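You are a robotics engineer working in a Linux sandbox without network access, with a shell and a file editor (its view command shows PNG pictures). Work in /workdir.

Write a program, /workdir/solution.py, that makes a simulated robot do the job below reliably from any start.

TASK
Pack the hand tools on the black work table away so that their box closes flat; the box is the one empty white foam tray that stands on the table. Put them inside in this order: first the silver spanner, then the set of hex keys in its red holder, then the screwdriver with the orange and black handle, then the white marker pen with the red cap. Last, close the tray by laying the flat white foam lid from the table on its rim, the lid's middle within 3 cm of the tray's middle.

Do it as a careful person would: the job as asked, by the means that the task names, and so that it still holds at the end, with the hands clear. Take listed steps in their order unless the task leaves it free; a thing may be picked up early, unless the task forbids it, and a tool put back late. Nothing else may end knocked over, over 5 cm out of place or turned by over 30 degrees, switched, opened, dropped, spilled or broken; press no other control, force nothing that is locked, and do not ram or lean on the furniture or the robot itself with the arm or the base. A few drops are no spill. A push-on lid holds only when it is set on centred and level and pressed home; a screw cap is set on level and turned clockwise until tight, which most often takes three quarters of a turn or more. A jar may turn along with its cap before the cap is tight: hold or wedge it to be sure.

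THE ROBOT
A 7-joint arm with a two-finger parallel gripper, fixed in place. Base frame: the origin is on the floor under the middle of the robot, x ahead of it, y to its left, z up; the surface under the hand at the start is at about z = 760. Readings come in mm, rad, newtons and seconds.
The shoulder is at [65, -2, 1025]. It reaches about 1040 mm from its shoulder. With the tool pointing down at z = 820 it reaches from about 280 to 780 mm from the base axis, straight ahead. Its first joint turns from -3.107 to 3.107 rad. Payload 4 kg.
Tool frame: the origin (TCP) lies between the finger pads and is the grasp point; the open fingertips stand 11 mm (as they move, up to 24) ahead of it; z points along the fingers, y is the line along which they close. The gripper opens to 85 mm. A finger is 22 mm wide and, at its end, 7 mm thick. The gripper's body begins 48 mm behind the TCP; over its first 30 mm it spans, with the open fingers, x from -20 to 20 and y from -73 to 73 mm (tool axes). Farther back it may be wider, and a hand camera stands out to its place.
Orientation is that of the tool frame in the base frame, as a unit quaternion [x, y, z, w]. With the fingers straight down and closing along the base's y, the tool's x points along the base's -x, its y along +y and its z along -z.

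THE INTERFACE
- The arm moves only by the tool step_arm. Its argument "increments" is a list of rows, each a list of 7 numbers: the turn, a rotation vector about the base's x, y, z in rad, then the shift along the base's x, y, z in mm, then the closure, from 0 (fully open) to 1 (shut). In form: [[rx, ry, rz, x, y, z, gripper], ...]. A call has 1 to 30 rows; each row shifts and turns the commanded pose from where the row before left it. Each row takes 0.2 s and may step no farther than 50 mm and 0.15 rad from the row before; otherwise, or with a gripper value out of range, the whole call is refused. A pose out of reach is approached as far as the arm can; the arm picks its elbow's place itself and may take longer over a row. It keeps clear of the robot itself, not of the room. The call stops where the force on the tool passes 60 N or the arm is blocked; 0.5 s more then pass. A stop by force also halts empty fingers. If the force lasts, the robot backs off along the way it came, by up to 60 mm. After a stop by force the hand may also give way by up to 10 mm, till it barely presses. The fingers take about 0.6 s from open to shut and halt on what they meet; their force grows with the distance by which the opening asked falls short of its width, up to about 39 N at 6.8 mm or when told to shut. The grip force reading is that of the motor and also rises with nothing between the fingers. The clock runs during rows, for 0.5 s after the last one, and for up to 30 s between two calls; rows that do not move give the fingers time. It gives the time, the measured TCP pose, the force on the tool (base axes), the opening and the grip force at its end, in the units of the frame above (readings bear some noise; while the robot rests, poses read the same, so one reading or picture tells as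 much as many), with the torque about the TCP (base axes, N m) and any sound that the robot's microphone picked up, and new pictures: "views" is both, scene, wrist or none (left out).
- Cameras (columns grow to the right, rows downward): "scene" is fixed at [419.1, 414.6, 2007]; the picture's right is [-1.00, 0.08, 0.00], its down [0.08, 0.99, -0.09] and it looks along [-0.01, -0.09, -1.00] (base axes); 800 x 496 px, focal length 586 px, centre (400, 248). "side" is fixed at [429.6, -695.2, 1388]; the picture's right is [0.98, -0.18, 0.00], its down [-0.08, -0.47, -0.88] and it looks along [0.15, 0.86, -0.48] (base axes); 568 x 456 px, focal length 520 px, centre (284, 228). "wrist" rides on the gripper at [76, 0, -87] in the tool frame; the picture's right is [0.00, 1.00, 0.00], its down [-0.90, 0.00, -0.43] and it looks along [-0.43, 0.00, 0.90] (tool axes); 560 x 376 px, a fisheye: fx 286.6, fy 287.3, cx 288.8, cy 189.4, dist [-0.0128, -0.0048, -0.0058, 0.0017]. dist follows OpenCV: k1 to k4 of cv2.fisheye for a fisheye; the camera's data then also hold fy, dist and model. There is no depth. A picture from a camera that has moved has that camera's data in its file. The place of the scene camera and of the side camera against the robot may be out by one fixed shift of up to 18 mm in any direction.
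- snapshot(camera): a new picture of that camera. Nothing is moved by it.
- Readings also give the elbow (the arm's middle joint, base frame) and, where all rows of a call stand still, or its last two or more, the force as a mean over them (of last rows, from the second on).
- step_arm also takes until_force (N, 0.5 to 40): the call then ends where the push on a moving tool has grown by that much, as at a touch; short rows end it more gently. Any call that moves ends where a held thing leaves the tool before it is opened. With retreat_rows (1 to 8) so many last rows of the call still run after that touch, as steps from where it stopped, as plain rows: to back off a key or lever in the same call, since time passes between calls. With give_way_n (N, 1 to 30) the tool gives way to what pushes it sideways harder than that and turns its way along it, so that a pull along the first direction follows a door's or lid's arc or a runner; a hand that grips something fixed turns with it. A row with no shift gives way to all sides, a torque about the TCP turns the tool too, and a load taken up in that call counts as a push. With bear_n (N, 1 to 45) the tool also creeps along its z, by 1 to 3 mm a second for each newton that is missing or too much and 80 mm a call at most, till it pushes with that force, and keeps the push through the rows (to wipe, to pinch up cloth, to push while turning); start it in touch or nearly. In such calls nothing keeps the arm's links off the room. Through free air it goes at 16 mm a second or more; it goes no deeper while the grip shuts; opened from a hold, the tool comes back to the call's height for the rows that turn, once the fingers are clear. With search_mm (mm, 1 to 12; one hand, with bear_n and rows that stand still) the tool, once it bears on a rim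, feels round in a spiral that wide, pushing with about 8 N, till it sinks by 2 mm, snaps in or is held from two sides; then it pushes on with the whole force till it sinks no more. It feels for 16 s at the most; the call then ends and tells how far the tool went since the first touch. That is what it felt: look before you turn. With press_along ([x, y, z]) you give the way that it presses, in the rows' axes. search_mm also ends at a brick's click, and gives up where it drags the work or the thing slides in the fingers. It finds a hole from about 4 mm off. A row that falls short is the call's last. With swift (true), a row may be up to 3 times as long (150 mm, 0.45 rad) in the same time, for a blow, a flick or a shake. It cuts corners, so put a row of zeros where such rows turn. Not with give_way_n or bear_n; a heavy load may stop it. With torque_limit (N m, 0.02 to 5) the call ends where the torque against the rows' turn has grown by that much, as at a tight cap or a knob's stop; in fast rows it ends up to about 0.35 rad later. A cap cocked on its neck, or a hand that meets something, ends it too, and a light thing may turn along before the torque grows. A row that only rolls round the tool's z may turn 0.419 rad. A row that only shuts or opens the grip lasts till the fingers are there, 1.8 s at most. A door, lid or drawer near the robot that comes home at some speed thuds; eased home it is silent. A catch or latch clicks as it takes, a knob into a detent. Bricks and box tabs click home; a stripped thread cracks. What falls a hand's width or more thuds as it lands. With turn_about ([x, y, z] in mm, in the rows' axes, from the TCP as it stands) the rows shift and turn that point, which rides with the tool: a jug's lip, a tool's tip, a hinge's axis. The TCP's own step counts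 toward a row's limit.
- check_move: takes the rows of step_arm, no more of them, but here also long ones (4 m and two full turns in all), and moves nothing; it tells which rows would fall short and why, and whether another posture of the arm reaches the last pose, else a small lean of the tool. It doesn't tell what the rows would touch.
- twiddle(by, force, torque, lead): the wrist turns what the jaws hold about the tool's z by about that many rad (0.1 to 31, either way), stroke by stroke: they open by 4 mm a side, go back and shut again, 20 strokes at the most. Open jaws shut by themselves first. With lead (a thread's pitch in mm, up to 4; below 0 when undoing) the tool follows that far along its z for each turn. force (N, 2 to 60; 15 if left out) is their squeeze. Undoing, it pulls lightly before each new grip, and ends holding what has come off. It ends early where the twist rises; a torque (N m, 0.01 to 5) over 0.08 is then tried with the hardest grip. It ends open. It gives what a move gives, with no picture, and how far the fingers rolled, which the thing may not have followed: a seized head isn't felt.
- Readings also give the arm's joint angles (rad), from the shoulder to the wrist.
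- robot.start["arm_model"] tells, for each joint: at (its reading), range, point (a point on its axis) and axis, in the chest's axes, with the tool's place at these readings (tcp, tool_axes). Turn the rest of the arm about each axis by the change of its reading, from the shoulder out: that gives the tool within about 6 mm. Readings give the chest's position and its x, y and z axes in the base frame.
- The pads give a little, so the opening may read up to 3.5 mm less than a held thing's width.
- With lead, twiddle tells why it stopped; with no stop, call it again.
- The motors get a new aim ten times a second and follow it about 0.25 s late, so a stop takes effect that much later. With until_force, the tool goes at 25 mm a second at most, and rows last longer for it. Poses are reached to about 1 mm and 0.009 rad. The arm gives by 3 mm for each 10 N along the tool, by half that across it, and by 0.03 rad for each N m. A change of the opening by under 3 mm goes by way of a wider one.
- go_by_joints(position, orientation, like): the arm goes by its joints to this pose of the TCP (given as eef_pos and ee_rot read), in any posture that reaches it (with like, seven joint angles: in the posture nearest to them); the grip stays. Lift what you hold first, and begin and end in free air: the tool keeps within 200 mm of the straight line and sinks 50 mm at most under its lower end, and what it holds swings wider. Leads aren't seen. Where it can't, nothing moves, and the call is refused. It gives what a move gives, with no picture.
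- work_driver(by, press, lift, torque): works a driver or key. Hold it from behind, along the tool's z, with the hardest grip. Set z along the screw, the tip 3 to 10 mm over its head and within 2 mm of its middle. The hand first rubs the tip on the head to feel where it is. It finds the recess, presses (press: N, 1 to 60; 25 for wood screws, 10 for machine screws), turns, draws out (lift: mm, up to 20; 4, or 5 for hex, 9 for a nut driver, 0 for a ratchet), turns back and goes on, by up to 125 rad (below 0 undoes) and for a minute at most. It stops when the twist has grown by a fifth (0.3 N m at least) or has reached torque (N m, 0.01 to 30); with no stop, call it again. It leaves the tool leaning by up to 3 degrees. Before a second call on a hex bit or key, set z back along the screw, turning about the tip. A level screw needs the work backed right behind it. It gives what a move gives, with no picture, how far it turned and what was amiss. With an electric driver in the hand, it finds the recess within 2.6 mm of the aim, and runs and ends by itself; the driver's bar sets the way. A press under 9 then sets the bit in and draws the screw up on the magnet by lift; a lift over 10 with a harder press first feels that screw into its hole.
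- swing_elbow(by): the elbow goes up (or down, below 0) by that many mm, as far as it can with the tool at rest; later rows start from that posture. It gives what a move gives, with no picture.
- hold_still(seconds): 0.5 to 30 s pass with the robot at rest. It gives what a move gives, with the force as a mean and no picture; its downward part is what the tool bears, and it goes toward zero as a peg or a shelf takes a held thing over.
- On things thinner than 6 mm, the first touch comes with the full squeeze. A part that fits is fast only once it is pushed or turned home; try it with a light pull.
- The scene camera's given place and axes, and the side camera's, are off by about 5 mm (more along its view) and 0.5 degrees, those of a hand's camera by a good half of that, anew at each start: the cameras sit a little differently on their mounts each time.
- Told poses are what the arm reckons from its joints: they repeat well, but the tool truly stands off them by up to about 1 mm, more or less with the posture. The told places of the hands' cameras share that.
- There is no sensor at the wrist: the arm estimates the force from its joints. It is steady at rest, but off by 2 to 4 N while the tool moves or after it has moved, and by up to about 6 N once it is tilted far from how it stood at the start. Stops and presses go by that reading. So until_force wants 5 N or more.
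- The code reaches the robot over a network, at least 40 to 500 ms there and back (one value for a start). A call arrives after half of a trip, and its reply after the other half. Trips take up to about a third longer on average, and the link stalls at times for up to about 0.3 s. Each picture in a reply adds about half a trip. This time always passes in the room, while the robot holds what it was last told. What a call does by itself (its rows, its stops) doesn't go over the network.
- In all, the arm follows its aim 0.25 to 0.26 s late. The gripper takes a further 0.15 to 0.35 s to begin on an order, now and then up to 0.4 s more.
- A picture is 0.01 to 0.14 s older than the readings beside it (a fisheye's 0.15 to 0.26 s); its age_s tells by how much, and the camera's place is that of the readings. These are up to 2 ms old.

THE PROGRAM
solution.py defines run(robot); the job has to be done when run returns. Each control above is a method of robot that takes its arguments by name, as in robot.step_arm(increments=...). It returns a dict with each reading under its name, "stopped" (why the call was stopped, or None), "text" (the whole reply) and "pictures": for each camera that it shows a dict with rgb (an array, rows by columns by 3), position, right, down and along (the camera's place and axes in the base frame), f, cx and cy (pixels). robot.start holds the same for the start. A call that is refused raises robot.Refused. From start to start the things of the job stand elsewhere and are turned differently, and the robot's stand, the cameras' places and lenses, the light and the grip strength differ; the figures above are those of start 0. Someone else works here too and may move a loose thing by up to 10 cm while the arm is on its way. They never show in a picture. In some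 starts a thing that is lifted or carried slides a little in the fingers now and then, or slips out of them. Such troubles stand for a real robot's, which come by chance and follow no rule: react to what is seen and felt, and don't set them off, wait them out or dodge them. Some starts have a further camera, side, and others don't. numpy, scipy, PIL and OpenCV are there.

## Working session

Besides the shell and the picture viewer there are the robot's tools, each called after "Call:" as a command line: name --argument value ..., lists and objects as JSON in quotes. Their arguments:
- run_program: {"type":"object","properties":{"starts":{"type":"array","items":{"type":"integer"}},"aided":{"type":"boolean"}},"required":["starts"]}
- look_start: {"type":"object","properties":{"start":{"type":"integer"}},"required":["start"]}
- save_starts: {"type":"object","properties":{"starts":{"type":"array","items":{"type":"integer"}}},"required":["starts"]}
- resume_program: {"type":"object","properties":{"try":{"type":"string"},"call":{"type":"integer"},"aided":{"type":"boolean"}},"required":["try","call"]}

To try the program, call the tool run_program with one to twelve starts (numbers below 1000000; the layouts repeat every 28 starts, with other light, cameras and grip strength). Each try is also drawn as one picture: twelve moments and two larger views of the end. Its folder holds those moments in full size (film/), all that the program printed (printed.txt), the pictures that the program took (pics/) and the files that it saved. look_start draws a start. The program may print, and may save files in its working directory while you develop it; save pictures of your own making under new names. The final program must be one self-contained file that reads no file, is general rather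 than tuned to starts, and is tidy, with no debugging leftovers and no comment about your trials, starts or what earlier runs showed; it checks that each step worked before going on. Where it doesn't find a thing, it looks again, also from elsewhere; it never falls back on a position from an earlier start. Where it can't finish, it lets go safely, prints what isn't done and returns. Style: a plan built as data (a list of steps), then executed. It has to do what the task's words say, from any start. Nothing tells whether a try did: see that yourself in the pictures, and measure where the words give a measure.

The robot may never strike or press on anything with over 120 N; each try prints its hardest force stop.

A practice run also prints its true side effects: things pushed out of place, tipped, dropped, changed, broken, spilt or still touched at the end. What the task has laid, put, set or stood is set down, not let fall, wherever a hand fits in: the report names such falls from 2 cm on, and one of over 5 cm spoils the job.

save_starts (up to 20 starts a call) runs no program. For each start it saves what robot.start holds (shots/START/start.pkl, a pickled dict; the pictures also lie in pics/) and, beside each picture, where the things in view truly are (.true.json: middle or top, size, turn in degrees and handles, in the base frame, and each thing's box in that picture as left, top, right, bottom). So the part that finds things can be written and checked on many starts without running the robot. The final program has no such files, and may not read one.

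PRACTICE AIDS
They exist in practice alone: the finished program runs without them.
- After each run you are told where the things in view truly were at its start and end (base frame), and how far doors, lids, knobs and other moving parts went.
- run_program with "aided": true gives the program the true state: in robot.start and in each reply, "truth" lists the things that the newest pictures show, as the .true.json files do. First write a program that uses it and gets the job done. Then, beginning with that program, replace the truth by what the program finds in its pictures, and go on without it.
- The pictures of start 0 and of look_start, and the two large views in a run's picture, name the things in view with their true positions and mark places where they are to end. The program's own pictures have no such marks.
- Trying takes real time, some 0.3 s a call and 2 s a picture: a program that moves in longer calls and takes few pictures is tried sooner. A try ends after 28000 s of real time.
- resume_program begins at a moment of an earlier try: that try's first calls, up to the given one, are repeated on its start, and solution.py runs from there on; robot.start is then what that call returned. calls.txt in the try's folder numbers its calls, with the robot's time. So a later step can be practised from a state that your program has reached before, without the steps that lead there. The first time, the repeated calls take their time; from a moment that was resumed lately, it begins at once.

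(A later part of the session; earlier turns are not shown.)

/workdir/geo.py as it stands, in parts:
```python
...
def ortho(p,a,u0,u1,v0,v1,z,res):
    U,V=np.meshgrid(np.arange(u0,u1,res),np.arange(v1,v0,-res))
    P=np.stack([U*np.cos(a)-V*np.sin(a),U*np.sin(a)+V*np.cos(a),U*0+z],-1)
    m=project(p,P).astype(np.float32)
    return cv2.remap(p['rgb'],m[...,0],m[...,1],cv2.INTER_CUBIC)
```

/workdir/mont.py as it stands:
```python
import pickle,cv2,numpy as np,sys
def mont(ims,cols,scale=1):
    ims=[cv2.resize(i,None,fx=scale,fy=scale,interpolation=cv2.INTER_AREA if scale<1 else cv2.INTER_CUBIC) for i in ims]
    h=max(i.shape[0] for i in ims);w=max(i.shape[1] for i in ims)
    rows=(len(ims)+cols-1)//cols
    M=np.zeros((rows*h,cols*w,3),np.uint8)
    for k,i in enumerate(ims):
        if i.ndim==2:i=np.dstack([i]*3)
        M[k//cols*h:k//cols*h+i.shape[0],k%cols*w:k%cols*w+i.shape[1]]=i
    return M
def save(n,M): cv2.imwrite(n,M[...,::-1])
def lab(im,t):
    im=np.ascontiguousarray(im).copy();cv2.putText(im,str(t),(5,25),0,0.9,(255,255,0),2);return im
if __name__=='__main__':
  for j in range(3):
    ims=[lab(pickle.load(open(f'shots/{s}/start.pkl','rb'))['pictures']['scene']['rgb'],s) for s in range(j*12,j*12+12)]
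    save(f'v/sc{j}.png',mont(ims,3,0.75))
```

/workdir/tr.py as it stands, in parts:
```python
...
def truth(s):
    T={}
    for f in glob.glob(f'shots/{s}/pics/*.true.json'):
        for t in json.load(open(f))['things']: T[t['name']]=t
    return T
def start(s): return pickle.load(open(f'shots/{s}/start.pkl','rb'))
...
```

View /workdir/v/a.png

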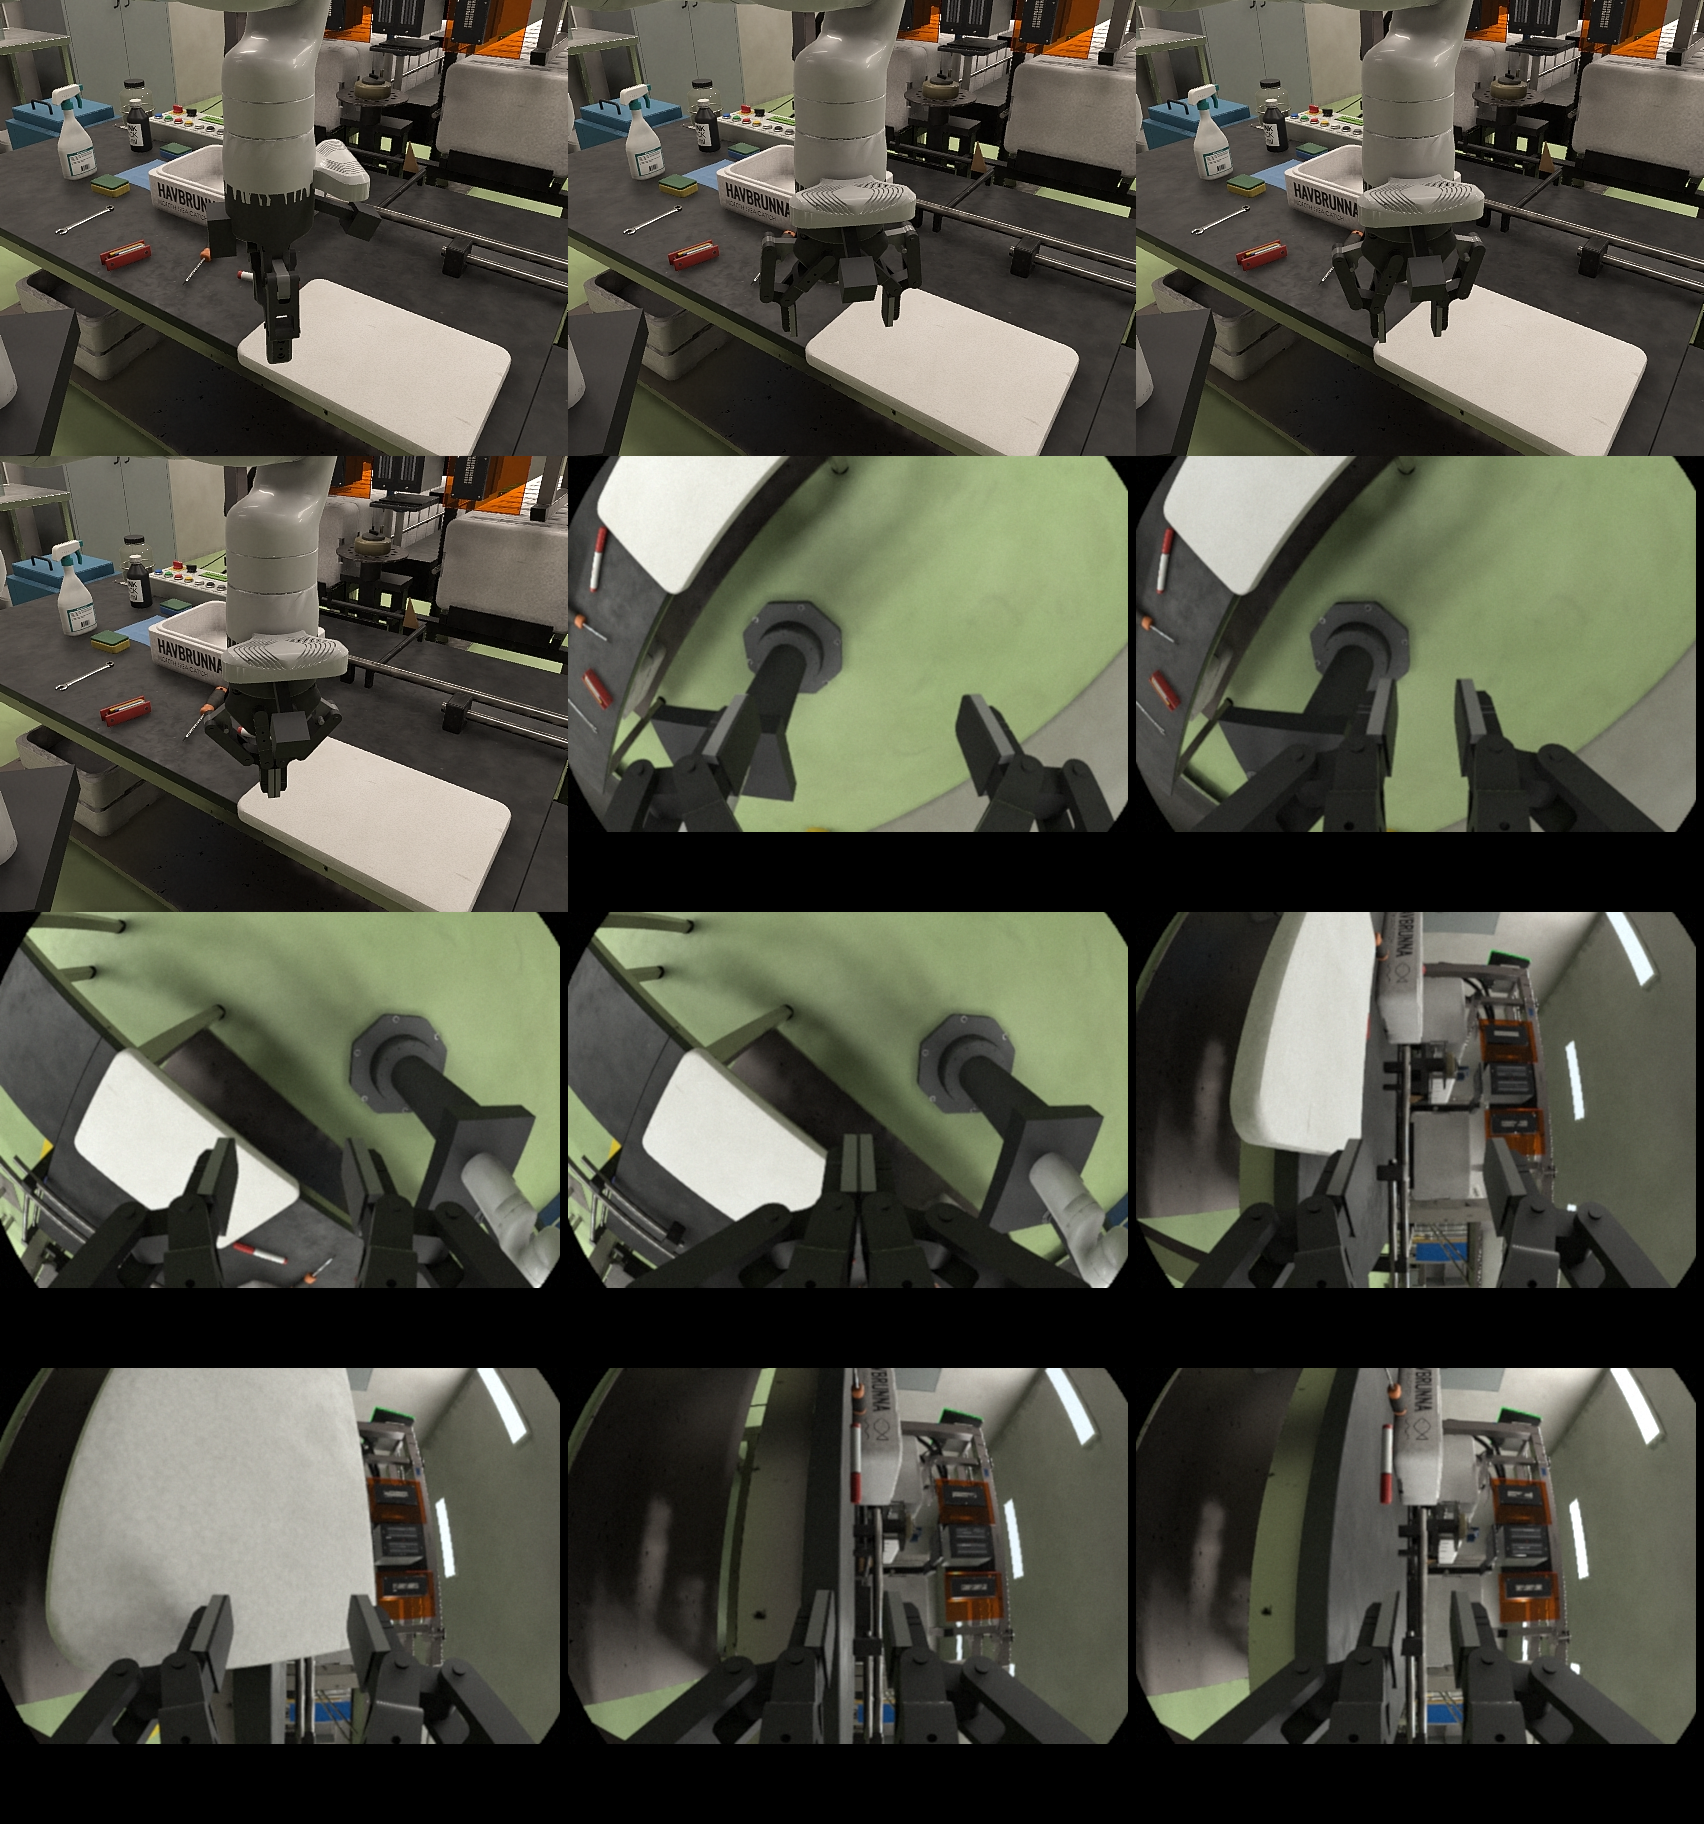

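```bash
cd /workdir; cat > t1.py <<'E'
from mont import *;from tr import *;from geo import *
ims=[]
for s,c in [(0,'wrist'),(3,'wrist'),(9,'wrist'),(12,'wrist'),(18,'wrist'),(6,'scene'),(1,'scene'),(13,'scene'),(27,'scene'),(32,'scene'),(36,'scene'),(18,'scene'),(24,'scene')]:
  T=truth(s);p=start(s)['pictures'][c]
  for n in ('spanner','hex key set','cross screwdriver','marker pen'):
    t=T[n];a=np.radians(t['yaw']);x,y,z=t['centre'];u=x*np.cos(a)+y*np.sin(a);v=-x*np.sin(a)+y*np.cos(a)
    ims.append(ortho(p,a,u-112,u+112,v-30,v+30,z,0.5))
save('v/a.png',mont(ims,4))
E
python3 t1.py
```

```text
(no output)
```

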